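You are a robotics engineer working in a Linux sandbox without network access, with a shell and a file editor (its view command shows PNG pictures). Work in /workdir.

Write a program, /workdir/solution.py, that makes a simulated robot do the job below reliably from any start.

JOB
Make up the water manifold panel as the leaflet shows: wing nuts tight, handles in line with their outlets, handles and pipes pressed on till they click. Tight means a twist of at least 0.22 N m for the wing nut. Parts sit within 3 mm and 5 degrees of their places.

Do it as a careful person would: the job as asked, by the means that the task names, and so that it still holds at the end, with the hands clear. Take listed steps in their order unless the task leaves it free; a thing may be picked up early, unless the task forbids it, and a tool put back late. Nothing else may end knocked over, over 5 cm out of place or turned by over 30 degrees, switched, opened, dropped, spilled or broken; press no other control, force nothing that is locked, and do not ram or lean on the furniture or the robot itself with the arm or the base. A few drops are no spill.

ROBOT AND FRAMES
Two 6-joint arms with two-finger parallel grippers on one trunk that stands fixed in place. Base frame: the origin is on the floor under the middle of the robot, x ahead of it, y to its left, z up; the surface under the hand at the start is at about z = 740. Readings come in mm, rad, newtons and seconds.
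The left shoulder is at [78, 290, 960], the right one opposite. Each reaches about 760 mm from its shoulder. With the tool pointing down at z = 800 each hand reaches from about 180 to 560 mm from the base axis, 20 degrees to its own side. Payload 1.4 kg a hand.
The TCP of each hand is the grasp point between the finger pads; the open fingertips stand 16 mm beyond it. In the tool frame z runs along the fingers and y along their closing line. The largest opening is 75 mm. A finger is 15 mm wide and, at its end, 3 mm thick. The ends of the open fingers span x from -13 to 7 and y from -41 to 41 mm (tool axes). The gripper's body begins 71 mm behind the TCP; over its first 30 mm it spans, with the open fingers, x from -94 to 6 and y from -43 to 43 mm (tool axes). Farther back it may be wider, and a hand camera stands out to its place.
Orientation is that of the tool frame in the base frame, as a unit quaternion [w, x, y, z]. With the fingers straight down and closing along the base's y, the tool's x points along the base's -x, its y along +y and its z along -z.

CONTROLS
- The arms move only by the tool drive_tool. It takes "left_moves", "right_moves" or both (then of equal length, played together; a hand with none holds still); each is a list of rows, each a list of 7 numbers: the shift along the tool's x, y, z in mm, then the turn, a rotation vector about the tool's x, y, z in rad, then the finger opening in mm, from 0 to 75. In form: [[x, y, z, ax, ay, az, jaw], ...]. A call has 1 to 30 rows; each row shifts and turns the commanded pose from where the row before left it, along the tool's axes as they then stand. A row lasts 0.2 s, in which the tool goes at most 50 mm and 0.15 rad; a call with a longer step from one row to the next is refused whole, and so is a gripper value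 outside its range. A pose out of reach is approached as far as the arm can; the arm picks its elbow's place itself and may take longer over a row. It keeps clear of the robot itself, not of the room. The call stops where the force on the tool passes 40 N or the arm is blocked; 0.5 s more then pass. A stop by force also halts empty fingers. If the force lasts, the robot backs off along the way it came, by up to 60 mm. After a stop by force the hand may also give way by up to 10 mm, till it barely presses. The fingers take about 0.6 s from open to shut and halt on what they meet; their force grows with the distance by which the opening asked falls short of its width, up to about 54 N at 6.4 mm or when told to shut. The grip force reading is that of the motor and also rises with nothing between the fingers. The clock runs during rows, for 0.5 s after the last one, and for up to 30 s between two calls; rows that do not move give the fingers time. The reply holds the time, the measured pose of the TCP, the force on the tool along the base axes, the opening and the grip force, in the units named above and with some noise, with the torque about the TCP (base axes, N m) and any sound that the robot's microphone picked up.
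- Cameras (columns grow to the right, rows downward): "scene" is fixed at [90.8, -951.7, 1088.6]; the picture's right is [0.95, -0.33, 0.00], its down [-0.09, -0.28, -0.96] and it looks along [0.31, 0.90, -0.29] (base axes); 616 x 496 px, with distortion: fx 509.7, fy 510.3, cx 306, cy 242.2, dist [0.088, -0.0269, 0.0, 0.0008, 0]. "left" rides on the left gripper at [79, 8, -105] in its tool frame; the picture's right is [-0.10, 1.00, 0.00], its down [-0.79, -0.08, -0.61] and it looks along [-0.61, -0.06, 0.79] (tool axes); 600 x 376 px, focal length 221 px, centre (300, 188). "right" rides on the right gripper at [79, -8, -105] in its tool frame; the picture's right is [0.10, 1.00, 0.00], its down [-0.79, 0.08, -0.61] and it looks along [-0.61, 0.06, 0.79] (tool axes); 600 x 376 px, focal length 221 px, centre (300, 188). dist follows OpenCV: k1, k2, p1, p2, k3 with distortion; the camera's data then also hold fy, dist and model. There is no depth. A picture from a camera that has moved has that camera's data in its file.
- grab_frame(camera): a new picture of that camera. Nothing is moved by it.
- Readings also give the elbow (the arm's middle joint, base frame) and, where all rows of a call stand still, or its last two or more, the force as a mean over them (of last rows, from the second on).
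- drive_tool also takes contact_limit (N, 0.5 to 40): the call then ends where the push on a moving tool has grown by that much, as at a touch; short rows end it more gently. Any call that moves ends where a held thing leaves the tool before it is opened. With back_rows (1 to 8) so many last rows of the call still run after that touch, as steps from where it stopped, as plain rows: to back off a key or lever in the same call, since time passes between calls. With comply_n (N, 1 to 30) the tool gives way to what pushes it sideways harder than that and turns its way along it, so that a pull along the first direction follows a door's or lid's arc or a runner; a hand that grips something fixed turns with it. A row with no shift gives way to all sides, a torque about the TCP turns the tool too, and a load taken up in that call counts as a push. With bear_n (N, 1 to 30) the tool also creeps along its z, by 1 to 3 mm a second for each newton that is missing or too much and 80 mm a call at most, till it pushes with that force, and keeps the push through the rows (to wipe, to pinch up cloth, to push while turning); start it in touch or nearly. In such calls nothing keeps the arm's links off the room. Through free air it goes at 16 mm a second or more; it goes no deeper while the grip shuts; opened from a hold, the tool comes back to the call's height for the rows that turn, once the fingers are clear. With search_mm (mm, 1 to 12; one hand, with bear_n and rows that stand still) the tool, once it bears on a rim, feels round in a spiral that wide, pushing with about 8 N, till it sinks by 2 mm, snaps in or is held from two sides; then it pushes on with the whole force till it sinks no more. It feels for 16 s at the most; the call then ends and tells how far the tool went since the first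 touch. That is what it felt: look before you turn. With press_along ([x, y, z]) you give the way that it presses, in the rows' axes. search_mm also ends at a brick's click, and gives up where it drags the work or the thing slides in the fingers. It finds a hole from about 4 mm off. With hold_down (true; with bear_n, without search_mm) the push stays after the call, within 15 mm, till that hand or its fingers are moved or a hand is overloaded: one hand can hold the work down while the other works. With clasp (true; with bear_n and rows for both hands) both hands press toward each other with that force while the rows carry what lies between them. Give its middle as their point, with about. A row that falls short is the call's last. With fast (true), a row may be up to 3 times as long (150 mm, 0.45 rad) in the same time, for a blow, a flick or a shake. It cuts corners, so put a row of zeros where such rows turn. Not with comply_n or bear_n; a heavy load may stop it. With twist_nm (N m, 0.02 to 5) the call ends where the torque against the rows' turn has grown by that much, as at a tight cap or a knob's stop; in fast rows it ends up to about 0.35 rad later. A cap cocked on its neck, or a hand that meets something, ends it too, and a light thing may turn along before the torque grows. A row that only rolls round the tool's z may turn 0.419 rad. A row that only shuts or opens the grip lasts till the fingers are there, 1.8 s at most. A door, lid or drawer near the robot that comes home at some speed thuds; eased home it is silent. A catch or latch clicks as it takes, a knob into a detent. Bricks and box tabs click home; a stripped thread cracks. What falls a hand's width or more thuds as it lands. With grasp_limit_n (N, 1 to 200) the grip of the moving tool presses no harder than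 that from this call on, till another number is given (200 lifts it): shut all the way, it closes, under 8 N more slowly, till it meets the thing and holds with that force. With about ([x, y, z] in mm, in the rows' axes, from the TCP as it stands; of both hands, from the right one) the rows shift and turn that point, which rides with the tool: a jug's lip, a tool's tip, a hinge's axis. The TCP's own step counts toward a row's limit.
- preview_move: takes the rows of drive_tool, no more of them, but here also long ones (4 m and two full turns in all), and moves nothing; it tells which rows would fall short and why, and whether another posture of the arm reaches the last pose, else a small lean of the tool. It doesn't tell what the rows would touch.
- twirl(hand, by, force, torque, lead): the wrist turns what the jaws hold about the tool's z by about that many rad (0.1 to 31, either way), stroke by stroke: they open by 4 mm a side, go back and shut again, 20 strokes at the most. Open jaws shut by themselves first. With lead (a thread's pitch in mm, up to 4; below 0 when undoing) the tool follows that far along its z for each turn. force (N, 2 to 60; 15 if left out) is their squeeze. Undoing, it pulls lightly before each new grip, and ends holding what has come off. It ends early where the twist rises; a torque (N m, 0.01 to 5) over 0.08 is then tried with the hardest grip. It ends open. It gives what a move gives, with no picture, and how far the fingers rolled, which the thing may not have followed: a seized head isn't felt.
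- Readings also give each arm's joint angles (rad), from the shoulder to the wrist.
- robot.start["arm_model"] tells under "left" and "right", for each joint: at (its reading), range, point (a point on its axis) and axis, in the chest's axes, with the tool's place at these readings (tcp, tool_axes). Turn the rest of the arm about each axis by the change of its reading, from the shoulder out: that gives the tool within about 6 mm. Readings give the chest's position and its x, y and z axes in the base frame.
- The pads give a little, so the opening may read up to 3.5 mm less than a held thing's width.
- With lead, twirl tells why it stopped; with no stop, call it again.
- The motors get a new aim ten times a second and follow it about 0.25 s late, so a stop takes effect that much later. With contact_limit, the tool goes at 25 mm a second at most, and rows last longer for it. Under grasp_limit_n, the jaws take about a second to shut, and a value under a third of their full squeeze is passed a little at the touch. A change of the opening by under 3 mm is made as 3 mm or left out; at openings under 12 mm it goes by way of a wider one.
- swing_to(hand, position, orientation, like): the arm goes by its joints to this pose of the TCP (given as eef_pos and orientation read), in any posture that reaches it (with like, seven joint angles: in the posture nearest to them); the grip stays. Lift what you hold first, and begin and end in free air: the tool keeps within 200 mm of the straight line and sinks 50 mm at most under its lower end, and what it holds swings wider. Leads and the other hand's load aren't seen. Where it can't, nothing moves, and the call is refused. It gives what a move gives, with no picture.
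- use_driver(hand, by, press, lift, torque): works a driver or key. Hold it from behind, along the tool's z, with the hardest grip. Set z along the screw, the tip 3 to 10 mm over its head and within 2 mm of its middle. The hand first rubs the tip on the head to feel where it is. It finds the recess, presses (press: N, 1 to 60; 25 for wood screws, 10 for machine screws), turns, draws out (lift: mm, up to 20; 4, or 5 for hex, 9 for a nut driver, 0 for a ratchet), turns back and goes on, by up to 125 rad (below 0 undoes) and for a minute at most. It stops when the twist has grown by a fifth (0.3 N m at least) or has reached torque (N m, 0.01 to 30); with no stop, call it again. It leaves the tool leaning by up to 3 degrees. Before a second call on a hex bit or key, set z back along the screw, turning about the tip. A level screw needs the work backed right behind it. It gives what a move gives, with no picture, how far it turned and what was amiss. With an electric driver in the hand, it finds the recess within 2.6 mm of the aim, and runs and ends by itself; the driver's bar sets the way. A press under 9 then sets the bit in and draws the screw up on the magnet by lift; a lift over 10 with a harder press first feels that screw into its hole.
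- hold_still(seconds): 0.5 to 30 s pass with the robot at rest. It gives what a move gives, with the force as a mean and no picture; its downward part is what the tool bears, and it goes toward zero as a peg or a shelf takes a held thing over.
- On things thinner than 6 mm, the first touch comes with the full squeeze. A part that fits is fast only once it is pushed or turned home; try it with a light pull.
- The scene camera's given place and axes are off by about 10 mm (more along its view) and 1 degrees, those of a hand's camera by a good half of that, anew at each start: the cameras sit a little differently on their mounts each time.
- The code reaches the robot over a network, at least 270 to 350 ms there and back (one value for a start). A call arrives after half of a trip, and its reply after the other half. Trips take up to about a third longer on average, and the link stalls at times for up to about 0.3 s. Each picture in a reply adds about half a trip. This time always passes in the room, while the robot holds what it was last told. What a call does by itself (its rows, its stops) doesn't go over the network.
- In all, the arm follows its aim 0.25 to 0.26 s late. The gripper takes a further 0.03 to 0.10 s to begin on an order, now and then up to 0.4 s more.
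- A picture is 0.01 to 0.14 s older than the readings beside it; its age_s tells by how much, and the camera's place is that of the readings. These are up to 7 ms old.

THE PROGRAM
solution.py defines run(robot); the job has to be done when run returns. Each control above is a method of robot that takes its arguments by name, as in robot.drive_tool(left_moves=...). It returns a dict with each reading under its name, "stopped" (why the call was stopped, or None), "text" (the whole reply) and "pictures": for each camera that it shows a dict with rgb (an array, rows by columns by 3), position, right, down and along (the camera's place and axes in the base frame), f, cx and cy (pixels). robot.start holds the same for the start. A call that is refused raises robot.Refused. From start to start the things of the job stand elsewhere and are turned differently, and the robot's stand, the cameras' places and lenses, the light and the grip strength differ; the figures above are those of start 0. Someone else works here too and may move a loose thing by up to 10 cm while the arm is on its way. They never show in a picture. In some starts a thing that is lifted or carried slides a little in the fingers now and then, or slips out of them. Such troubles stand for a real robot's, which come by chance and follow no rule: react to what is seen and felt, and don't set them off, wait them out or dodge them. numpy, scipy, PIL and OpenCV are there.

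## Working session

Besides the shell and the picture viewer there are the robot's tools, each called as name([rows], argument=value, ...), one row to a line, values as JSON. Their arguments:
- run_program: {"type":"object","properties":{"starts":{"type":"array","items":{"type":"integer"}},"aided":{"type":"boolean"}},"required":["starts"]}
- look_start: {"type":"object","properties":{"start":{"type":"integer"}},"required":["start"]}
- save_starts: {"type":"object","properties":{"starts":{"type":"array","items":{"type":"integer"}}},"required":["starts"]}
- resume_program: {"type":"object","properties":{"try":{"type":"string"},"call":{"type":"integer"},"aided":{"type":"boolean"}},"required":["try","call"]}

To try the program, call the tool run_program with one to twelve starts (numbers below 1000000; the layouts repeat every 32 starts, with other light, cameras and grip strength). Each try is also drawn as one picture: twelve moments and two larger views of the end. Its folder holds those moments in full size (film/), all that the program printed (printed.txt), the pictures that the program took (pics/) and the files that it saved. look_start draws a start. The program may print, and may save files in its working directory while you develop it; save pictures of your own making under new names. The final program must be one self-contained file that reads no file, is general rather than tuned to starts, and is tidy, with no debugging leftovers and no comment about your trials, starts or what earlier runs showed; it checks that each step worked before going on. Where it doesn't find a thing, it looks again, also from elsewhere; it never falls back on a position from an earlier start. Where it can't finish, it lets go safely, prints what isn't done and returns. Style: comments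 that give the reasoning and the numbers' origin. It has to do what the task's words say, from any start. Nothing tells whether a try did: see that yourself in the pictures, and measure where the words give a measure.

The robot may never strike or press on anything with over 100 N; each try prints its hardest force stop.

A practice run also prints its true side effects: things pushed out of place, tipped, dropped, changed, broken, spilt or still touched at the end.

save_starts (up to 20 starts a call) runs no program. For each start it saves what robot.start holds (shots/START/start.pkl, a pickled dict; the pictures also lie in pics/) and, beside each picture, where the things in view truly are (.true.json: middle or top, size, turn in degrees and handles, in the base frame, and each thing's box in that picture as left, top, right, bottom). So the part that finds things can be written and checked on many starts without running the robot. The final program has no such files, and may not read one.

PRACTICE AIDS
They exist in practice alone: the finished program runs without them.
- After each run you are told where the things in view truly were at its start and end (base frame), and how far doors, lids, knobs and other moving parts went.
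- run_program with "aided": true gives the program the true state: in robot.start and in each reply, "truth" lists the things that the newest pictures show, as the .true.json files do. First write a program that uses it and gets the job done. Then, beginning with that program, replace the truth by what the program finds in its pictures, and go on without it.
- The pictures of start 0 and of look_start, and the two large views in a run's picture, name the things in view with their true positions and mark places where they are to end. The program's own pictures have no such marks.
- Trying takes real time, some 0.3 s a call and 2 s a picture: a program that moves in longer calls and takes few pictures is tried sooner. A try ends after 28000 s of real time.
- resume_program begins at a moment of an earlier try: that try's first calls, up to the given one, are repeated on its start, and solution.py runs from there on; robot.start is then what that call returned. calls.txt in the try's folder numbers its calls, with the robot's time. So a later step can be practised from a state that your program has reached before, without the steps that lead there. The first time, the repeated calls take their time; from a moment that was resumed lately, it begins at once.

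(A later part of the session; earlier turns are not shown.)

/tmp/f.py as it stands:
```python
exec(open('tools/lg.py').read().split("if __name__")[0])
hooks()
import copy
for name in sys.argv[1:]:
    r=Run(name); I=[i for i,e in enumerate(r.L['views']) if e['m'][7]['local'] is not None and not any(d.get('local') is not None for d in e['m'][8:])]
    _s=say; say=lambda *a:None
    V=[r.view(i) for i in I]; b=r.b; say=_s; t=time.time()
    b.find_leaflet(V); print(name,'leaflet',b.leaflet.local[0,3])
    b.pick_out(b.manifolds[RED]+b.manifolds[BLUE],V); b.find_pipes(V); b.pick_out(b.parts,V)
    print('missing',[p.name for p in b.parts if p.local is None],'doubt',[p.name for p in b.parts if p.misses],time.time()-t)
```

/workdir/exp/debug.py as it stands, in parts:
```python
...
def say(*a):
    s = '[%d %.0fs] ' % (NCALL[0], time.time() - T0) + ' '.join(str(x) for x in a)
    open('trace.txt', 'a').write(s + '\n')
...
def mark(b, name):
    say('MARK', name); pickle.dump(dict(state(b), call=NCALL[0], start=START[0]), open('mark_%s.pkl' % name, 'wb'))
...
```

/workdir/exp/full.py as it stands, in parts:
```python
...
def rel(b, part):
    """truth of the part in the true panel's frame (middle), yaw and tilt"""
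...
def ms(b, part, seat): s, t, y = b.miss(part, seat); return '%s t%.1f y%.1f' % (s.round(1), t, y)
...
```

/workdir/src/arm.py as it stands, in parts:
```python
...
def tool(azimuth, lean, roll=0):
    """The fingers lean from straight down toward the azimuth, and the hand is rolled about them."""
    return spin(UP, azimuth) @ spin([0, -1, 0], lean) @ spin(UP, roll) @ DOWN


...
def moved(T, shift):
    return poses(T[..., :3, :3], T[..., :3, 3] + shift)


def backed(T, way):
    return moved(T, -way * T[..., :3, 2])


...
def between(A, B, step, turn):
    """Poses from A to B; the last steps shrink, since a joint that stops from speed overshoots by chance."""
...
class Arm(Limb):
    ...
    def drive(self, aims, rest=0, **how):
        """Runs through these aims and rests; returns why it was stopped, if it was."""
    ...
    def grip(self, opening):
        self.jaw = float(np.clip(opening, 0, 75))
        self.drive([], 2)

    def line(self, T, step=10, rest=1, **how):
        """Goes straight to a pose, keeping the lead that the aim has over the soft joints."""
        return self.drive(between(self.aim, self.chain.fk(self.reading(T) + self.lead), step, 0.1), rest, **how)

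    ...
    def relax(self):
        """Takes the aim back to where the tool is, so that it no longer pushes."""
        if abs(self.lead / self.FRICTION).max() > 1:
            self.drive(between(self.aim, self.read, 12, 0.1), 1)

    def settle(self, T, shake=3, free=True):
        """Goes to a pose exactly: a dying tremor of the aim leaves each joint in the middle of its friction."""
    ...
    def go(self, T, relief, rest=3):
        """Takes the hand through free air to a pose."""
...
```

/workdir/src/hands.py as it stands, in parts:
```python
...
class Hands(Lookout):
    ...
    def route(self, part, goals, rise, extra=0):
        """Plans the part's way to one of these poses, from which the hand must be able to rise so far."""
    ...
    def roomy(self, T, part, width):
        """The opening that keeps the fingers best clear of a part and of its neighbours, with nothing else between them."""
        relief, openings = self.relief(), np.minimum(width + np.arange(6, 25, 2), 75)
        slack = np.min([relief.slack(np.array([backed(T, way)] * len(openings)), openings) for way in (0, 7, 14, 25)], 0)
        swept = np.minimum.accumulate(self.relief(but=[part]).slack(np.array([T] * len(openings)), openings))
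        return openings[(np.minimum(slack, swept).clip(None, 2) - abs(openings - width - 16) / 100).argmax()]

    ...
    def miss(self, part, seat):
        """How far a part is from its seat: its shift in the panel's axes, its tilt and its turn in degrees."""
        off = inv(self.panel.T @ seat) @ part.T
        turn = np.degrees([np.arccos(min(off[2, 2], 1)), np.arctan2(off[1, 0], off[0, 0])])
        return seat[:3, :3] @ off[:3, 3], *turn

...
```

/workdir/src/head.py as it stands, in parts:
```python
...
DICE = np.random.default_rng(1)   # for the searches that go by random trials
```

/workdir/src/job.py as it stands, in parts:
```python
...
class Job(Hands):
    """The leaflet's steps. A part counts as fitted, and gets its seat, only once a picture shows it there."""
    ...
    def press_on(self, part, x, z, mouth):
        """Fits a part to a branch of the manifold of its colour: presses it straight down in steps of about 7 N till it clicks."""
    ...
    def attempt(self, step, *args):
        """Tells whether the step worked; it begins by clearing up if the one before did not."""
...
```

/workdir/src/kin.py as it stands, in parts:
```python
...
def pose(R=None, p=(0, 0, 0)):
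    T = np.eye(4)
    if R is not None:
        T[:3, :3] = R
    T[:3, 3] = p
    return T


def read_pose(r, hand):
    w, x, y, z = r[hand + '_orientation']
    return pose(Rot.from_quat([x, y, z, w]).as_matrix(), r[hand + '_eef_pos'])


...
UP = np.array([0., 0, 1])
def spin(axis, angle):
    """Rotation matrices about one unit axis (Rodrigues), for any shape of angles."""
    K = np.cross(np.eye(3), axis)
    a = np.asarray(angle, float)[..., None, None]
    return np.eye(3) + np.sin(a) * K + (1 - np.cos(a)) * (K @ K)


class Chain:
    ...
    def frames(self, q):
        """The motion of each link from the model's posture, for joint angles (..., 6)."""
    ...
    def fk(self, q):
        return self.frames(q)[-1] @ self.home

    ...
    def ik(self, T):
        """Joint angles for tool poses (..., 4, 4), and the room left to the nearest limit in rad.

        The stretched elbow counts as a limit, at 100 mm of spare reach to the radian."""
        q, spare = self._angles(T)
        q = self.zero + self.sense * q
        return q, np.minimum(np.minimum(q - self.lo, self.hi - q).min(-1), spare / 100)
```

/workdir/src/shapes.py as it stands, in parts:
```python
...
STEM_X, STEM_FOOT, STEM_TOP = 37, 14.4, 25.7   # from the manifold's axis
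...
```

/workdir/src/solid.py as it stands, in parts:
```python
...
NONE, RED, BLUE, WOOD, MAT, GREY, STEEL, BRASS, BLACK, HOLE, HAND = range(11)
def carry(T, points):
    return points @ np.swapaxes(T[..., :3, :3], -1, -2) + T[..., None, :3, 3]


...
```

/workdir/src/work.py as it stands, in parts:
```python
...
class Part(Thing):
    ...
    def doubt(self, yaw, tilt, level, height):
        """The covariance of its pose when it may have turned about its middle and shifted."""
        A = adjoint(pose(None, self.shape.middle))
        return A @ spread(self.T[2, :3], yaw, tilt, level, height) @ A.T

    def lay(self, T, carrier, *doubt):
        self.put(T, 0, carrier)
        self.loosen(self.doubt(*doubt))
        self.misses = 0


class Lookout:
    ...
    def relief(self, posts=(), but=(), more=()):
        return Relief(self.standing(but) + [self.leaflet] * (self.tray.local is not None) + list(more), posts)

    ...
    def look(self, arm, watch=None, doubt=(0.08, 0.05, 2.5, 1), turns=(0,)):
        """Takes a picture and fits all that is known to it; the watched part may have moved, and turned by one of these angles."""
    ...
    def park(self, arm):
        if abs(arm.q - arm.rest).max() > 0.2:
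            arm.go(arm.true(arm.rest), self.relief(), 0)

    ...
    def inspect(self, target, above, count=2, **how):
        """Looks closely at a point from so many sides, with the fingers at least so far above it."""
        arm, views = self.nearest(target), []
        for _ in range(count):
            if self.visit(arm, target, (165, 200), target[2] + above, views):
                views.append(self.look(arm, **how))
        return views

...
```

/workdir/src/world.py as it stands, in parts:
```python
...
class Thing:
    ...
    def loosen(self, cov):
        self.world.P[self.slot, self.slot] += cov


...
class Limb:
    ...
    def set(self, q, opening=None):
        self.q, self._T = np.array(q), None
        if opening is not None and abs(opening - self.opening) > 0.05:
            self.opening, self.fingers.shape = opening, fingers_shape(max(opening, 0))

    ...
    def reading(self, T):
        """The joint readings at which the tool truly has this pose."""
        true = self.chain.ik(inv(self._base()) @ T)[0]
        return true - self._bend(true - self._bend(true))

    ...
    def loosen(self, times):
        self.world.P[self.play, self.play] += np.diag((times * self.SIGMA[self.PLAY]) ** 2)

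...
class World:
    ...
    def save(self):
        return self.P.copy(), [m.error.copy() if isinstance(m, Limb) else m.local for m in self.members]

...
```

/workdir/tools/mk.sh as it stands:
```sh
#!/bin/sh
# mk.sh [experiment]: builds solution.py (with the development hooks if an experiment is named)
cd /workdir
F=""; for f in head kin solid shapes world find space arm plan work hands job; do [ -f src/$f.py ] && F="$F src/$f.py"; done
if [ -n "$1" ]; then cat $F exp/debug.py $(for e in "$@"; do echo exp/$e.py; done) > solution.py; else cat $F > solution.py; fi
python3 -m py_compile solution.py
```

```bash
cd /workdir; cat > exp/e11.py <<'E'
def jac(ch,q):
    F=np.array(ch.frames(q)); p=np.einsum('jab,jb->ja',F[:,:3,:3],ch.point)+F[:,:3,3]; ax=np.einsum('jab,jb->ja',F[:,:3,:3],ch.axis); T=F[-1]@ch.home
    return np.hstack([np.cross(ax,T[:3,3]-p)/1000,ax])
def sync(a):
    T=a.read; x,y,z,w=Rot.from_matrix(T[:3,:3]).as_quat(); t=time.time()
    r=a.robot.swing_to(hand=a.hand,position=[float(v) for v in T[:3,3]],orientation=[float(v) for v in (w,x,y,z)],like=[float(v) for v in a.reply[a.hand+'_joint angles']])
    say('SYNC',r['time']-a.reply['time'],round(time.time()-t,1),r['text'][-150:].replace('\n','|')); a.aim=T; a.set(a.chain.ik(read_pose(r,a.hand))[0]); a.reply=r; say(' lead',(a.lead*1000).round())
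def exact(a,T,n=1):
    a.drive(between(a.aim,a.chain.fk(a.reading(T)),25,.12),1); a.settle(T,free=False); return a.lead*1000
def experiment(robot):
    b=Job(robot); b.attempt(b.survey); a=b.arms[1]; b.park(a.other); P=b.panel.T
    here=lambda x,y,z,az,lean,roll=0: pose(tool(az,lean,roll),carry(P,np.array([[x,y,z]]))[0])
    a.jaw=0.; a.go(here(-20,0,130,.4,.1),b.relief())
    for turn in range(2):
        say('stop?',a.drive([a.aim@pose(spin(Z,k*.13)) for k in range(1,5)],twist_nm=.02))
        sync(a)
        L=np.array([exact(a,here(DICE.uniform(-100,0),DICE.uniform(-150,50),DICE.uniform(110,150),.4,DICE.uniform(0,.4),DICE.uniform(-.7,.7))) for _ in range(7)])
        say('LEADS',L.mean(0).round(1),L.std(0).round(1))
    D=[]
    for az,lean,roll in (.4,0,0),(.4,.7,0),(1.6,.6,-1.2),(-.7,.6,1.1):
        T=here(-30,0,18,az,lean,roll)
        try: a.go(moved(T,30*UP),b.relief(a.other.column))
        except Trouble as e: say(e); continue
        sync(a); a.settle(T,free=False)
        for k in range(14):
            a.drive([moved(a.aim,-3*UP)],3); F=np.array(a.reply['right_mean force'])
            D.append(np.r_[lean,a.lead*1000,jac(a.chain,a.q)@np.r_[F,0,0,0],F,a.reply['right_ft_torque'],a.q,a.T[2,3]]); say('P',D[-1][1:7].round(),D[-1][7:13].round(1),F)
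            if np.linalg.norm(F)>28: break
        a.relax(); a.line(moved(a.T,60*UP))
    np.save('press.npy',D)
    m=b.manifolds[RED][0]; b.attempt(b.fit_manifold,m)
    h=min(b.handles[RED],key=lambda h:-h.T[2,2])
    global seat_at
    old=seat_at; seat_at=lambda *p: old(*p)@pose(spin(Z,.17)); seat=b.press_on(h,STEM_X,STEM_FOOT,STEM_TOP-STEM_FOOT); seat_at=old; mark(b,'h')
    say('HANDLE',rel(b,h))
    for turn in range(2):
        seat=old(*seat[:3,3]); h.loosen(h.doubt(.1,.01,.3,.3)); b.inspect(h.middle,40,watch=h); say('SEEN',ms(b,h,seat),rel(b,h))
        r=b.route(h,(b.panel.T@seat)[None],20); a=r.arm; a.jaw=b.roomy(h.T@r.pick,h,h.kind.width[r.way]); a.go(backed(h.T@r.pick,20),b.relief(a.other.column)); b.look(a,h); a.settle(h.T@r.pick); a.grip(0)
        hold=inv(h.T)@a.T; H=h.T; yaw=np.radians(b.miss(h,seat)[2])
        for k in np.linspace(0,1.3,5)[1:]:
            a.drive([a.chain.fk(a.reading(H@pose(spin(Z,-yaw*k))@hold))],3); say('TURN',k,ms(b,type('x',(),dict(T=a.T@inv(hold))),seat),a.reply[a.hand+'_ft_torque'],a.opening,a.sounds)
        h.lay(b.panel.T@seat,b.panel,.1,.01,.3,.3); a.relax(); a.grip(a.opening+14); a.line(backed(a.T,35)); b.look(a,h); say('AFTER',ms(b,h,seat),rel(b,h))
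E
sh tools/mk.sh full e11
```

```text
(no output)
```

run_program(starts=[0,7], aided=true)

```text
start 0: the program ran to its end; ended at 565 s after 238 calls; force stops 0; side effects: none; picture: runs/024_start0/film.png
truly, at the start (base frame, mm): manifold panel middle [440.0, -133.0, 796.0], turned -90.0 degrees; hot manifold middle [482.0, -356.0, 779.0], turned -180.0 degrees; clamp bar middle [379.0, -464.0, 760.0], turned 0.0 degrees; cold manifold middle [480.0, 89.0, 779.0], turned 0.0 degrees; clamp bar middle [377.0, 196.0, 760.0], turned 0.0 degrees; wing nut middle [326.0, -352.0, 761.0], turned 35.0 degrees; red valve handle middle [288.0, -493.0, 763.0], turned -154.0 degrees; red pipe stub middle [566.0, -478.0, 799.0], turned -90.0 degrees; red valve handle middle [236.0, -397.0, 749.0], turned 44.0 degrees; red pipe stub middle [506.0, -478.0, 799.0], turned -90.0 degrees; red valve handle middle [331.0, -436.0, 763.0], turned 102.0 degrees; red pipe stub middle [446.0, -478.0, 799.0], turned -90.0 degrees; wing nut middle [328.0, 210.0, 761.0], turned 30.0 degrees; blue valve handle middle [265.0, -8.0, 748.0], turned 0.0 degrees; blue pipe stub middle [564.0, 212.0, 799.0], turned -90.0 degrees; blue valve handle middle [264.0, 206.0, 748.0], turned 44.0 degrees
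truly, at the end (base frame, mm): manifold panel middle [440.0, -133.0, 796.0], turned -90.0 degrees; hot manifold middle [506.0, -126.0, 803.0], turned -90.0 degrees; clamp bar middle [379.0, -464.0, 760.0], turned 0.0 degrees; cold manifold middle [480.0, 90.0, 779.0], turned 0.0 degrees; clamp bar middle [377.0, 196.0, 760.0], turned 0.0 degrees; wing nut middle [326.0, -352.0, 761.0], turned 35.0 degrees; red valve handle middle [288.0, -493.0, 763.0], turned -154.0 degrees; red pipe stub middle [566.0, -478.0, 799.0], turned -90.0 degrees; red valve handle middle [236.0, -397.0, 749.0], turned 44.0 degrees; red pipe stub middle [506.0, -478.0, 799.0], turned -90.0 degrees; red valve handle middle [507.0, -182.0, 820.0], turned 99.0 degrees; red pipe stub middle [446.0, -478.0, 799.0], turned -90.0 degrees; wing nut middle [328.0, 210.0, 761.0], turned 30.0 degrees; blue valve handle middle [265.0, -8.0, 748.0], turned 0.0 degrees; blue pipe stub middle [564.0, 212.0, 799.0], turned -90.0 degrees; blue valve handle middle [264.0, 206.0, 748.0], turned 20.0 degrees

start 7: the program ran to its end; ended at 592 s after 252 calls; force stops 0; side effects: none; picture: runs/024_start7/film.png
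truly, at the start (base frame, mm): manifold panel middle [451.0, -210.0, 796.0], turned -88.0 degrees; hot manifold middle [500.0, -431.0, 779.0], turned -178.0 degrees; clamp bar middle [401.0, -542.0, 760.0], turned 2.0 degrees; cold manifold middle [484.0, 14.0, 779.0], turned 2.0 degrees; clamp bar middle [377.0, 118.0, 760.0], turned 2.0 degrees; wing nut middle [290.0, -562.0, 752.0], turned 83.0 degrees; red valve handle middle [302.0, -464.0, 763.0], turned -129.0 degrees; red pipe stub middle [588.0, -550.0, 799.0], turned -88.0 degrees; red valve handle middle [290.0, -294.0, 763.0], turned 102.0 degrees; red pipe stub middle [528.0, -552.0, 799.0], turned -88.0 degrees; red valve handle middle [266.0, -211.0, 748.0], turned 130.0 degrees; red pipe stub middle [468.0, -554.0, 799.0], turned -88.0 degrees; wing nut middle [343.0, 145.0, 761.0], turned -97.0 degrees; blue valve handle middle [262.0, -92.0, 748.0], turned 85.0 degrees; blue pipe stub middle [564.0, 139.0, 799.0], turned -88.0 degrees; blue valve handle middle [257.0, 162.0, 753.0], turned -178.0 degrees
truly, at the end (base frame, mm): manifold panel middle [451.0, -209.0, 796.0], turned -88.0 degrees; hot manifold middle [517.0, -201.0, 803.0], turned -88.0 degrees; clamp bar middle [401.0, -542.0, 760.0], turned 2.0 degrees; cold manifold middle [484.0, 14.0, 779.0], turned 2.0 degrees; clamp bar middle [377.0, 118.0, 760.0], turned 2.0 degrees; wing nut middle [290.0, -562.0, 752.0], turned 84.0 degrees; red valve handle middle [302.0, -464.0, 763.0], turned -129.0 degrees; red pipe stub middle [588.0, -550.0, 799.0], turned -88.0 degrees; red valve handle middle [520.0, -257.0, 820.0], turned 102.0 degrees; red pipe stub middle [528.0, -552.0, 799.0], turned -88.0 degrees; red valve handle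 middle [266.0, -211.0, 748.0], turned 130.0 degrees; red pipe stub middle [468.0, -554.0, 799.0], turned -88.0 degrees; wing nut middle [343.0, 145.0, 761.0], turned -97.0 degrees; blue valve handle middle [262.0, -92.0, 748.0], turned 85.0 degrees; blue pipe stub middle [564.0, 139.0, 799.0], turned -88.0 degrees; blue valve handle middle [255.0, 162.0, 752.0], turned -178.0 degrees
```

```bash
cd /workdir; ls; wc -l src/*.py; grep "SYNC\|lead\|LEADS\|stop?\| P \|HANDLE\|SEEN\|TURN\|AFTER" runs/024_start*/trace.txt | cut -c1-260 | head -150
```

```text
D.pkl
__pycache__
bak
exp
par.pkl
pics
runs
shots
solution.py
src
start0
tools
view
   228 src/arm.py
   228 src/find.py
   179 src/hands.py
    12 src/head.py
   240 src/job.py
   100 src/kin.py
   199 src/plan.py
   106 src/shapes.py
   101 src/solid.py
    91 src/space.py
   323 src/work.py
   453 src/world.py
  2260 total
runs/024_start0/trace.txt:[56 129s] stop? None
runs/024_start0/trace.txt:[57 130s] SYNC 1.0999999999999943 0.6 1.543, 0.475]|right_elbow: [212.0, -240.9, 1181.9]|chest position: [-0.1, -0.1, 960.0]|chest axes: [[1.0, 0.0, 0.0], [0.0, 1.0, 0.0], [0.0, 0.0, 1.0]]
runs/024_start0/trace.txt:[57 130s]  lead [ 0. -1.  1.  1. -0. -6.]
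runs/024_start0/trace.txt:[71 155s] LEADS [-0.6  1.4 -1.5  0.6 -1.8 -0.8] [0.4 2.4 3.6 1.7 1.2 1.2]
runs/024_start0/trace.txt:[72 157s] stop? None
runs/024_start0/trace.txt:[73 157s] SYNC 1.0 0.7 .552, -0.075]|right_elbow: [224.9, -214.2, 1164.8]|chest position: [-0.1, -0.1, 960.0]|chest axes: [[1.0, 0.0, 0.0], [0.0, 1.0, 0.0], [0.0, 0.0, 1.0]]
runs/024_start0/trace.txt:[73 157s]  lead [-1. -1.  2. -1. -2. -5.]
runs/024_start0/trace.txt:[87 182s] LEADS [-1.5 -0.2 -1.   0.2 -2.1 -1.1] [1.  1.4 2.  2.5 0.9 0.6]
runs/024_start0/trace.txt:[89 184s] SYNC 1.0999999999999943 0.7 1.527, 0.044]|right_elbow: [239.0, -218.0, 1155.8]|chest position: [-0.1, -0.1, 960.0]|chest axes: [[1.0, 0.0, 0.0], [0.0, 1.0, 0.0], [0.0, 0.0, 1.0]]
runs/024_start0/trace.txt:[89 184s]  lead [ 0. -0.  2. -1.  2.  0.]
runs/024_start0/trace.txt:[91 187s] P [-1.  6. -1. -4.  1. -3.] [-0.  -0.9 -0.3  0.2 -0.  -0. ] [-0.24 -0.21  2.51]
runs/024_start0/trace.txt:[92 189s] P [-1.  7. -6. -1.  1. -3.] [ 0.  -0.8  0.2  0.7 -0.   0. ] [-2.02 -0.94  3.15]
runs/024_start0/trace.txt:[93 194s] P [-1. 10. -1. -9.  1. -2.] [ 0.1 -1.8  0.4  1.5 -0.1  0. ] [-4.41 -1.86  7.13]
runs/024_start0/trace.txt:[94 198s] P [ -0.  16.  -0. -15.   1.  -2.] [ 0.1 -3.6 -0.8  1.3 -0.1  0. ] [-3.15 -1.22 11.29]
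runs/024_start0/trace.txt:[95 203s] P [ -1.  18.   5. -25.   1.  -3.] [-0.1 -5.  -1.5  1.5 -0.1  0. ] [-3.   -1.6  15.29]
runs/024_start0/trace.txt:[96 207s] P [ -1.  22.   9. -34.   2.  -2.] [ 0.  -7.  -3.3  1.  -0.1  0. ] [-0.41 -0.17 19.28]
runs/024_start0/trace.txt:[97 211s] P [ -1.  26.  12. -44.   0.  -3.] [-0.1 -8.9 -4.5  0.9 -0.1  0. ] [ 0.62  0.09 24.15]
runs/024_start0/trace.txt:[98 215s] P [ -3.  31.   8. -50.  -1.  -3.] [-0.1 -9.8 -4.8  1.2 -0.1  0. ] [ 0.23 -0.32 26.99]
runs/024_start0/trace.txt:[99 218s] P [ -1.  31.  12. -60.   1.  -2.] [ -0.1 -11.2  -6.    0.9  -0.2   0. ] [ 2.17  0.88 29.56]
runs/024_start0/trace.txt:[103 231s] SYNC 1.1000000000000227 0.6  1.56, 0.037]|right_elbow: [140.8, -261.0, 1215.0]|chest position: [-0.1, -0.1, 960.0]|chest axes: [[1.0, 0.0, 0.0], [0.0, 1.0, 0.0], [0.0, 0.0, 1.0]]
runs/024_start0/trace.txt:[103 231s]  lead [ 1. -1.  1. -1.  3.  0.]
runs/024_start0/trace.txt:[105 234s] P [  1.   5.  -0. -11.   1.   2.] [-0.1 -1.1 -0.8 -0.3  0.  -0. ] [-0.1  -0.4   3.17]
runs/024_start0/trace.txt:[106 237s] P [ 2.  7. -2. -8.  2.  2.] [ 0.  -1.6 -1.  -0.5 -0.   0. ] [-0.44 -0.2   4.52]
runs/024_start0/trace.txt:[107 242s] P [3. 6. 1. 6. 3. 3.] [ 0.  -3.1 -1.1 -0.4 -0.   0. ] [-3.77 -1.71 10.3 ]
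runs/024_start0/trace.txt:[108 247s] P [ 1.  8.  3. 16.  1.  1.] [-0.  -4.2 -1.4 -0.6 -0.   0. ] [-5.   -2.44 13.66]
runs/024_start0/trace.txt:[109 252s] P [ 1.  9.  3. 31.  1.  2.] [ 0.2 -5.3 -1.7 -0.8 -0.1  0. ] [-6.7  -2.74 17.21]
runs/024_start0/trace.txt:[110 256s] P [ 0. 14.  2. 39.  1.  1.] [ 0.  -5.7 -2.  -1.  -0.   0. ] [-6.62 -3.16 18.37]
runs/024_start0/trace.txt:[111 261s] P [ 1. 18.  2. 47.  3.  2.] [ 0.  -6.  -1.9 -1.  -0.1  0. ] [-7.44 -3.49 19.44]
runs/024_start0/trace.txt:[112 265s] P [-1. 12.  2. 88.  0.  2.] [-0.1 -5.7 -2.1 -1.2  0.  -0. ] [-5.9  -3.23 17.64]
runs/024_start0/trace.txt:[113 270s] P [ -1.  14.   3. 100.  -2.   1.] [ 0.  -4.1 -2.4 -1.3 -0.   0. ] [-1.52 -0.72 11.2 ]
runs/024_start0/trace.txt:[114 274s] P [  2.  11.   6. 117.   3.   4.] [ 0.  -4.3 -2.4 -1.4 -0.   0. ] [-1.69 -0.74 11.52]
runs/024_start0/trace.txt:[115 279s] P [  0.  12.   5. 129.   1.   2.] [ 0.  -4.8 -3.1 -1.7 -0.   0. ] [-0.72 -0.24 12.26]
runs/024_start0/trace.txt:[116 283s] P [ -0.  15.   6. 140.  -3.   0.] [ 0.1 -5.2 -3.6 -2.  -0.   0. ] [-0.1   0.11 12.98]
runs/024_start0/trace.txt:[117 288s] P [  2.  15.   8. 152.   3.   3.] [-0.1 -5.4 -3.6 -2.1  0.   0. ] [-0.28 -0.44 13.52]
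runs/024_start0/trace.txt:[118 293s] P [  2.  18.   5. 165.   3.   2.] [ 0.1 -5.9 -4.  -2.3 -0.1  0. ] [-0.3   0.2  14.52]
runs/024_start0/trace.txt:[122 308s] SYNC 1.1000000000000227 0.7 .956, -0.147]|right_elbow: [234.2, -263.0, 1172.1]|chest position: [-0.1, -0.1, 960.0]|chest axes: [[1.0, 0.0, 0.0], [0.0, 1.0, 0.0], [0.0, 0.0, 1.0]]
runs/024_start0/trace.txt:[122 308s]  lead [-1.  0.  1. -1. -0. -1.]
runs/024_start0/trace.txt:[124 311s] P [-1.  7. -3. -2. -6.  0.] [ 0.1 -0.6 -0.1  0.2 -0.2  0.1] [-0.64 -0.07  2.03]
runs/024_start0/trace.txt:[125 312s] P [-0.  6. -1. -3. -6.  1.] [ 0.1 -0.6  0.2  0.4 -0.2  0.1] [-1.75 -0.54  2.56]
runs/024_start0/trace.txt:[126 315s] P [ 2.  8. -0. -9.  4.  2.] [-0.3 -2.2 -0.9  0.3 -0.5  0.1] [-0.66 -1.17  6.6 ]
runs/024_start0/trace.txt:[127 319s] P [  4.  11.   3. -17.  13.   1.] [-0.6 -2.9 -0.4  1.  -0.6  0.2] [-3.32 -3.26 10.03]
runs/024_start0/trace.txt:[128 323s] P [  9.  13.   4. -23.  25.  -1.] [-1.4 -4.5 -1.1  1.1 -0.8  0.2] [-3.08 -5.43 14.61]
runs/024_start0/trace.txt:[129 328s] P [  9.  17.   7. -33.  27.  -4.] [-2.6 -6.3 -2.7  0.7 -0.8  0.2] [-0.27 -7.56 18.62]
runs/024_start0/trace.txt:[130 332s] P [ 12.  19.   9. -38.  38.  -9.] [-3.2 -7.4 -3.3  0.7 -0.9  0.3] [ 0.42 -8.98 21.42]
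runs/024_start0/trace.txt:[131 336s] P [ 11.  23.  11. -45.  44. -11.] [-3.7 -8.5 -4.1  0.5 -1.   0.3] [ 1.67 -9.92 23.95]
runs/024_start0/trace.txt:[132 340s] P [ 14.  22.  16. -54.  59. -16.] [-4.4 -9.4 -4.5  0.7 -1.1  0.3] [  1.69 -11.76  26.79]
runs/024_start0/trace.txt:[136 353s] SYNC 1.0 0.6  2.11, 0.197]|right_elbow: [199.1, -194.9, 1174.0]|chest position: [-0.1, -0.1, 960.0]|chest axes: [[1.0, 0.0, 0.0], [0.0, 1.0, 0.0], [0.0, 0.0, 1.0]]
runs/024_start0/trace.txt:[136 353s]  lead [ 0. -1. -1.  0.  1.  2.]
runs/024_start0/trace.txt:[138 356s] P [ 1.  4.  1. -5.  1.  2.] [ 0.1 -0.8 -0.3  0.1  0.2 -0. ] [-0.59  0.02  2.56]
runs/024_start0/trace.txt:[139 358s] P [ 1.  3.  1. -4.  1.  1.] [ 0.1 -0.8 -0.2  0.2  0.1 -0. ] [-0.92 -0.1   2.63]
runs/024_start0/trace.txt:[140 363s] P [  1.  10.   1. -10.   1.   4.] [ 0.2 -2.1 -0.7  0.4  0.4 -0.1] [-1.71 -0.34  6.59]
runs/024_start0/trace.txt:[141 369s] P [ -1.  10.   6. -20.  -8.   4.] [ 1.3 -3.9 -1.9  0.2  0.4 -0.1] [-2.57  2.36 11.17]
runs/024_start0/trace.txt:[142 373s] P [ -4.  17.   2. -19. -17.   7.] [ 2.  -5.1 -2.6  0.2  0.4 -0.1] [-3.61  3.89 14.57]
runs/024_start0/trace.txt:[143 378s] P [ -7.  18.   6. -29. -26.   8.] [ 2.5 -6.5 -2.5  0.9  0.6 -0.2] [-6.85  3.98 19.7 ]
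runs/024_start0/trace.txt:[144 383s] P [ -8.  24.   6. -35. -28.  12.] [ 3.2 -7.5 -3.4  0.6  0.6 -0.2] [-6.83  5.86 21.94]
runs/024_start0/trace.txt:[145 387s] P [-11.  23.  13. -47. -41.  15.] [ 4.  -8.9 -4.   0.8  0.7 -0.2] [-8.33  7.39 25.89]
runs/024_start0/trace.txt:[198 559s]  press [-0.4  0.4  4.6] t0.2 y-0.1 F [1.46, 0.05, 1.52] lead [ 1.3 -0.7 -2.1] 
runs/024_start0/trace.txt:[199 564s]  press [-0.3 -0.4  1.4] t0.2 y-0.2 F [-0.42, -0.45, 3.16] lead [ 1.2  0.1 -3.9] 
runs/024_start0/trace.txt:[200 568s]  press [-0.2 -0.6  0. ] t0.2 y-0.2 F [4.39, 1.25, 11.01] lead [ 1.1  0.3 -7.5] 
runs/024_start0/trace.txt:[201 571s]  press [-0.2 -0.1 -1.3] t0.2 y-0.2 F [2.91, 0.61, 16.51] lead [  1.1  -0.2 -11.2] 
runs/024_start0/trace.txt:[202 575s]  press [-0.5 -0.4 -2.9] t0.4 y-0.1 F [-2.38, -0.75, 20.68] lead [  1.5   0.1 -14.6] snap
runs/024_start0/trace.txt:[206 584s] HANDLE true-est [ 0.9  0.8 -0.8] yaw 10 tilt 0
runs/024_start0/trace.txt:[210 592s] SEEN [0.5 0.3 0.4] t0.7 y10.5 true-est [ 0.5  0.8 -0.4] yaw 10 tilt 0
runs/024_start0/trace.txt:[215 607s] TURN 0.325 [ 0.7 -0.6  0.7] t0.4 y10.1 [0.02, -0.07, 0.38] 14.8 snap
runs/024_start0/trace.txt:[216 611s] TURN 0.65 [ 0.5 -1.1  0.7] t0.3 y8.8 [0.08, -0.03, 0.74] 14.8 snap
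runs/024_start0/trace.txt:[217 616s] TURN 0.9750000000000001 [ 0.2 -1.8  0.6] t0.3 y5.0 [0.06, 0.09, 0.71] 14.8 snap
runs/024_start0/trace.txt:[218 621s] TURN 1.3 [-0.6 -1.3  0.7] t0.5 y0.2 [0.07, -0.02, 0.51] 14.8 snap
runs/024_start0/trace.txt:[222 633s] AFTER [0. 0. 0.] t0.0 y7.8 true-est [-0. -0. -0.] yaw 9 tilt 0
runs/024_start0/trace.txt:[226 640s] SEEN [0.  0.1 0.4] t0.2 y8.9 true-est [-0.  -0.1 -0.4] yaw 9 tilt 0
runs/024_start0/trace.txt:[231 652s] TURN 0.325 [ 0.4 -0.3  0.7] t0.5 y8.7 [0.07, 0.06, 0.39] 15.0 snap
runs/024_start0/trace.txt:[232 656s] TURN 0.65 [ 0.5 -0.8  0.8] t0.2 y7.9 [0.09, -0.04, 0.68] 15.0 snap
runs/024_start0/trace.txt:[233 660s] TURN 0.9750000000000001 [ 0.6 -1.6  0.5] t0.5 y5.3 [0.1, 0.0, 0.74] 15.0 snap
runs/024_start0/trace.txt:[234 664s] TURN 1.3 [ 0.1 -1.6  0.5] t0.4 y2.1 [0.06, -0.04, 0.7] 14.8 snap
runs/024_start0/trace.txt:[238 675s] AFTER [0.  0.1 0. ] t0.1 y7.5 true-est [-0.   0.9 -0. ] yaw 9 tilt 0
runs/024_start7/trace.txt:[66 148s] stop? None
runs/024_start7/trace.txt:[67 149s] SYNC 1.0999999999999943 0.6  1.564, 0.225]|right_elbow: [218.0, -268.2, 1183.0]|chest position: [0.0, -0.0, 959.8]|chest axes: [[1.0, 0.0, 0.0], [0.0, 1.0, 0.0], [0.0, 0.0, 1.0]]
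runs/024_start7/trace.txt:[67 149s]  lead [-1. -0.  1. -1. -2. -5.]
runs/024_start7/trace.txt:[81 176s] LEADS [ 0.5 -0.7  0.1 -1.6 -0.8  1.1] [1.3 1.2 1.2 1.4 1.5 1.4]
runs/024_start7/trace.txt:[82 177s] stop? None
runs/024_start7/trace.txt:[83 178s] SYNC 1.0 0.6 1.559, -0.307]|right_elbow: [180.0, -270.0, 1203.0]|chest position: [0.0, -0.0, 959.8]|chest axes: [[1.0, 0.0, 0.0], [0.0, 1.0, 0.0], [0.0, 0.0, 1.0]]
runs/024_start7/trace.txt:[83 178s]  lead [-1.  1. -2.  2. -0. -9.]
runs/024_start7/trace.txt:[97 200s] LEADS [ 0.7  0.8 -0.7 -0.4 -0.8  0.8] [1.4 2.1 3.3 3.  0.9 1.1]
runs/024_start7/trace.txt:[99 203s] SYNC 1.0 0.7 1.562, -0.208]|right_elbow: [245.0, -250.8, 1160.9]|chest position: [0.0, -0.0, 959.8]|chest axes: [[1.0, 0.0, 0.0], [0.0, 1.0, 0.0], [0.0, 0.0, 1.0]]
runs/024_start7/trace.txt:[99 203s]  lead [ 0. -0.  1. -1.  2.  2.]
runs/024_start7/trace.txt:[101 205s] P [  1.   3.   4. -10.  -0.   0.] [ 0.1 -0.4  0.4  0.6 -0.1  0. ] [-2.09 -0.11  2.03]
runs/024_start7/trace.txt:[102 206s] P [-0.  5. -0. -7. -0. -1.] [-0.  -0.7 -0.2  0.3  0.   0. ] [-0.56 -0.19  2.24]
runs/024_start7/trace.txt:[103 210s] P [ -0.   8.   4. -13.  -0.  -1.] [ 0.1 -2.5 -1.3  0.2  0.   0. ] [0.46 0.37 6.72]
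runs/024_start7/trace.txt:[104 216s] P [ -1.  13.   6. -21.  -0.  -2.] [ 0.1 -4.  -2.   0.6  0.1  0. ] [ 0.02  0.35 11.34]
runs/024_start7/trace.txt:[105 221s] P [ -1.  16.  11. -31.  -0.  -2.] [ 0.  -5.7 -3.   0.6  0.1 -0. ] [ 1.04  0.33 15.69]
runs/024_start7/trace.txt:[106 225s] P [ -1.  22.   9. -33.  -2.  -2.] [ 0.  -8.  -4.5  0.5  0.2 -0. ] [ 2.4   0.59 21.35]
runs/024_start7/trace.txt:[107 230s] P [ -0.  24.  13. -46.  -0.  -1.] [ 0.1 -9.  -4.5  1.1  0.2  0. ] [ 0.74  0.39 25.09]
runs/024_start7/trace.txt:[108 234s] P [ -1.  27.  17. -60.  -2.  -2.] [  0.1 -10.3  -5.6   0.9   0.2  -0. ] [ 2.69  0.92 28.02]
runs/024_start7/trace.txt:[112 247s] SYNC 1.0 1.1 1.456, -0.213]|right_elbow: [146.0, -281.1, 1215.0]|chest position: [0.0, -0.0, 959.8]|chest axes: [[1.0, 0.0, 0.0], [0.0, 1.0, 0.0], [0.0, 0.0, 1.0]]
runs/024_start7/trace.txt:[112 247s]  lead [-0. -0. -1.  2. -1. -2.]
runs/024_start7/trace.txt:[114 250s] P [-2.  5. -0. -9. -0. -1.] [-0.  -0.9 -0.4 -0.1 -0.   0. ] [-1.   -0.34  3.16]
runs/024_start7/trace.txt:[115 253s] P [-1.  7. -2. -5. -2. -2.] [ 0.1 -1.4 -0.6 -0.2 -0.1  0. ] [-1.4  -0.16  4.72]
runs/024_start7/trace.txt:[116 258s] P [ 1. 10. -2.  7.  1. -1.] [ 0.1 -2.8 -1.2 -0.5 -0.1  0. ] [-2.82 -0.53  9.29]
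runs/024_start7/trace.txt:[117 263s] P [ 1. 14. -3. 15.  1. -1.] [ 0.  -3.4 -1.3 -0.5 -0.1  0. ] [-3.99 -0.87 11.56]
runs/024_start7/trace.txt:[118 268s] P [-1. 13. -0. 31.  3. -1.] [-0.1 -4.5 -1.6 -0.7 -0.1  0. ] [-5.48 -1.51 15.23]
runs/024_start7/trace.txt:[119 272s] P [ 0. 14.  0. 47.  8. -1.] [-0.1 -5.3 -1.6 -0.8 -0.2  0. ] [-7.03 -1.91 17.91]
runs/024_start7/trace.txt:[120 277s] P [ 1. 18. -1. 57.  9. -1.] [-0.1 -5.5 -1.7 -0.9 -0.2  0. ] [-7.21 -2.   18.49]
runs/024_start7/trace.txt:[121 282s] P [ 3. 11.  2. 93. 13. -2.] [ 0.1 -3.8 -1.9 -1.  -0.2  0. ] [-2.66 -0.41 11.44]
runs/024_start7/trace.txt:[122 287s] P [  0.  13.   2. 107.  10.  -2.] [-0.  -4.  -2.7 -1.4 -0.1 -0. ] [-0.21 -0.13 10.72]
runs/024_start7/trace.txt:[123 291s] P [  1.  13.   2. 121.  11.  -2.] [-0.  -4.4 -2.9 -1.6 -0.1 -0. ] [-0.3  -0.14 11.57]
runs/024_start7/trace.txt:[124 296s] P [  1.  13.   5. 132.  10.  -1.] [ 0.  -4.6 -2.8 -1.5 -0.1 -0. ] [-1.35 -0.25 12.53]
runs/024_start7/trace.txt:[125 300s] P [  2.  14.   4. 149.  10.  -2.] [ 0.1 -4.6 -3.  -1.7 -0.2 -0. ] [-0.49  0.24 12.11]
runs/024_start7/trace.txt:[126 305s] P [  1.  17.   2. 162.   9.  -3.] [ 0.1 -5.1 -3.2 -1.8 -0.2 -0. ] [-0.98  0.   13.45]
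runs/024_start7/trace.txt:[127 309s] P [  2.  19.   2. 174.  11.  -2.] [ 0.1 -5.7 -3.9 -2.2 -0.2 -0. ] [ 0.   0.3 14.5]
runs/024_start7/trace.txt:[131 323s] SYNC 1.0 0.6 0.981, -0.431]|right_elbow: [248.9, -294.0, 1163.1]|chest position: [0.0, -0.0, 959.8]|chest axes: [[1.0, 0.0, 0.0], [0.0, 1.0, 0.0], [0.0, 0.0, 1.0]]
runs/024_start7/trace.txt:[131 323s]  lead [ 0. -0.  1.  1.  0. -0.]
runs/024_start7/trace.txt:[133 326s] P [ 2.  6. -4. -2. -5. -1.] [ 0.4 -0.4  0.6  0.7 -0.3  0.1] [-2.7   0.51  2.58]
runs/024_start7/trace.txt:[134 329s] P [ 0.  6. -3. -2. -3. -2.] [ 0.3 -0.4  0.7  0.8 -0.2  0.1] [-3.1   0.17  2.71]
runs/024_start7/trace.txt:[135 334s] P [ 2. 10. -4. -6.  6. -4.] [-0.4 -2.3 -1.4  0.  -0.3  0.1] [ 1.09 -0.89  6.03]
runs/024_start7/trace.txt:[136 339s] P [  4.  11.   3. -18.  13.  -2.] [-0.6 -2.9 -0.5  1.1 -0.4  0.2] [-2.98 -2.44  9.99]
runs/024_start7/trace.txt:[137 344s] P [  6.  16.   3. -24.  17.  -4.] [-1.3 -4.5 -1.7  0.9 -0.5  0.2] [-1.12 -3.96 13.79]
runs/024_start7/trace.txt:[138 349s] P [  7.  19.   4. -30.  23. -11.] [-2.4 -6.3 -2.8  0.9 -0.6  0.2] [ 0.08 -6.5  18.29]
runs/024_start7/trace.txt:[139 355s] P [  8.  20.  11. -42.  31. -15.] [-2.9 -7.2 -3.2  1.1 -0.6  0.3] [ 0.09 -7.89 20.97]
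runs/024_start7/trace.txt:[140 360s] P [ 12.  22.  10. -49.  43. -18.] [-3.5 -8.5 -4.1  1.  -0.7  0.3] [ 1.41 -9.39 24.07]
runs/024_start7/trace.txt:[141 366s] P [ 11.  25.  12. -59.  48. -22.] [-3.8 -9.  -4.2  1.2 -0.7  0.3] [  0.84 -10.36  26.02]
runs/024_start7/trace.txt:[145 378s] SYNC 1.1999999999999886 0.5  2.11, -0.082]|right_elbow: [197.0, -229.8, 1187.0]|chest position: [0.0, -0.0, 959.8]|chest axes: [[1.0, 0.0, 0.0], [0.0, 1.0, 0.0], [0.0, 0.0, 1.0]]
runs/024_start7/trace.txt:[145 378s]  lead [ 0. -1. -1.  2.  0.  0.]
runs/024_start7/trace.txt:[147 381s] P [-1.  4. -2. -5.  1.  1.] [-0.2 -0.3  0.3  0.3  0.2 -0. ] [-1.4  -0.86  1.73]
runs/024_start7/trace.txt:[148 382s] P [ -1.   1.   3. -12.  -0.  -1.] [-0.6  0.3  1.7  1.1  0.3 -0.1] [-4.47 -2.78  1.91]
runs/024_start7/trace.txt:[149 384s] P [ -0.   6.   4. -19.  -4.   1.] [ 0.2 -1.9 -0.3  0.5  0.5 -0.1] [-2.9  -0.04  6.82]
runs/024_start7/trace.txt:[150 388s] P [ -4.   9.   8. -28. -15.  -0.] [ 0.8 -3.2 -0.7  0.7  0.6 -0.2] [-4.5   1.03 11.06]
runs/024_start7/trace.txt:[151 391s] P [ -5.  11.   9. -27. -28.   5.] [ 1.6 -4.4 -1.3  0.7  0.7 -0.2] [-5.79  3.1  14.79]
runs/024_start7/trace.txt:[152 394s] P [ -5.  15.   8. -27. -36.  10.] [ 2.2 -5.8 -2.7  0.3  0.8 -0.2] [-4.51  5.   17.68]
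runs/024_start7/trace.txt:[153 398s] P [ -6.  15.  12. -31. -53.  13.] [ 2.7 -6.9 -3.1  0.4  1.  -0.2] [-5.65  6.18 21.26]
runs/024_start7/trace.txt:[154 401s] P [ -8.  20.  11. -31. -64.  18.] [ 2.9 -7.8 -3.4  0.5  1.2 -0.3] [-6.38  6.46 24.03]
runs/024_start7/trace.txt:[155 405s] P [ -9.  25.   9. -35. -66.  20.] [ 2.7 -8.8 -3.   1.1  1.7 -0.4] [-9.49  5.2  28.76]
runs/024_start7/trace.txt:[212 557s]  press [-0.   0.2  2.3] t0.1 y-0.1 F [0.23, -0.2, 2.29] lead [ 0.4 -0.1 -2.8] 
runs/024_start7/trace.txt:[213 561s]  press [ 0.1 -0.3 -0. ] t0.1 y-0.1 F [4.43, 0.33, 9.24] lead [ 0.2  0.4 -5.5] 
runs/024_start7/trace.txt:[214 565s]  press [ 0.1 -0.2 -1.2] t0.3 y-0.1 F [4.03, 0.45, 15.01] lead [ 0.3  0.3 -9.3] 
runs/024_start7/trace.txt:[215 569s]  press [-0.   0.  -2.3] t0.1 y-0.1 F [-3.62, -0.55, 18.73] lead [  0.4   0.1 -13.2] 
runs/024_start7/trace.txt:[216 573s]  press [-0.5  0.  -4.1] t0.2 y-0.1 F [-0.4, 0.12, 24.24] lead [  0.9   0.1 -16.4] snap
runs/024_start7/trace.txt:[220 583s] HANDLE true-est [ 0.2  1.4 -1.1] yaw 10 tilt 0
runs/024_start7/trace.txt:[224 591s] SEEN [0.3 0.5 0.6] t0.0 y10.1 true-est [ 0.   1.1 -0.6] yaw 10 tilt 0
runs/024_start7/trace.txt:[229 605s] TURN 0.325 [-0.3  0.8  1. ] t0.9 y10.3 [0.09, -0.15, 0.42] 14.8 snap
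runs/024_start7/trace.txt:[230 610s] TURN 0.65 [-0.6  0.1  1. ] t0.7 y6.4 [0.07, -0.02, 0.37] 14.4 snap
runs/024_start7/trace.txt:[231 615s] TURN 0.9750000000000001 [-0.4 -0.   1.2] t0.7 y2.9 [0.02, 0.04, 0.35] 14.4 snap
runs/024_start7/trace.txt:[232 620s] TURN 1.3 [-0.  -0.2  0.9] t0.8 y-0.7 [-0.07, 0.06, 0.41] 14.4 snap
runs/024_start7/trace.txt:[236 630s] AFTER [ 0.1 -0.   0. ] t0.0 y4.4 true-est [ 0.3  1.6 -0. ] yaw 10 tilt 0
runs/024_start7/trace.txt:[240 637s] SEEN [-0.1 -0.1  0.1] t0.5 y7.6 true-est [ 0.4  1.7 -0.1] yaw 10 tilt 0
runs/024_start7/trace.txt:[245 651s] TURN 0.325 [ 0.8 -0.   0.4] t1.4 y9.6 [0.19, 0.1, 0.32] 14.8 snap
runs/024_start7/trace.txt:[246 655s] TURN 0.65 [1.  0.1 0.3] t1.6 y6.4 [0.11, 0.1, 0.36] 14.8 snap
runs/024_start7/trace.txt:[247 660s] TURN 0.9750000000000001 [ 1.1 -0.7  0.4] t1.4 y3.2 [0.12, -0.02, 0.4] 14.4 snap
runs/024_start7/trace.txt:[248 664s] TURN 1.3 [ 1.  -0.6  0.5] t1.5 y-0.3 [0.15, 0.14, 0.44] 14.4 snap
runs/024_start7/trace.txt:[252 673s] AFTER [ 0.  -0.1  0. ] t0.0 y3.2 true-est [ 0.3 -0.2  0. ] yaw 10 tilt 0
```

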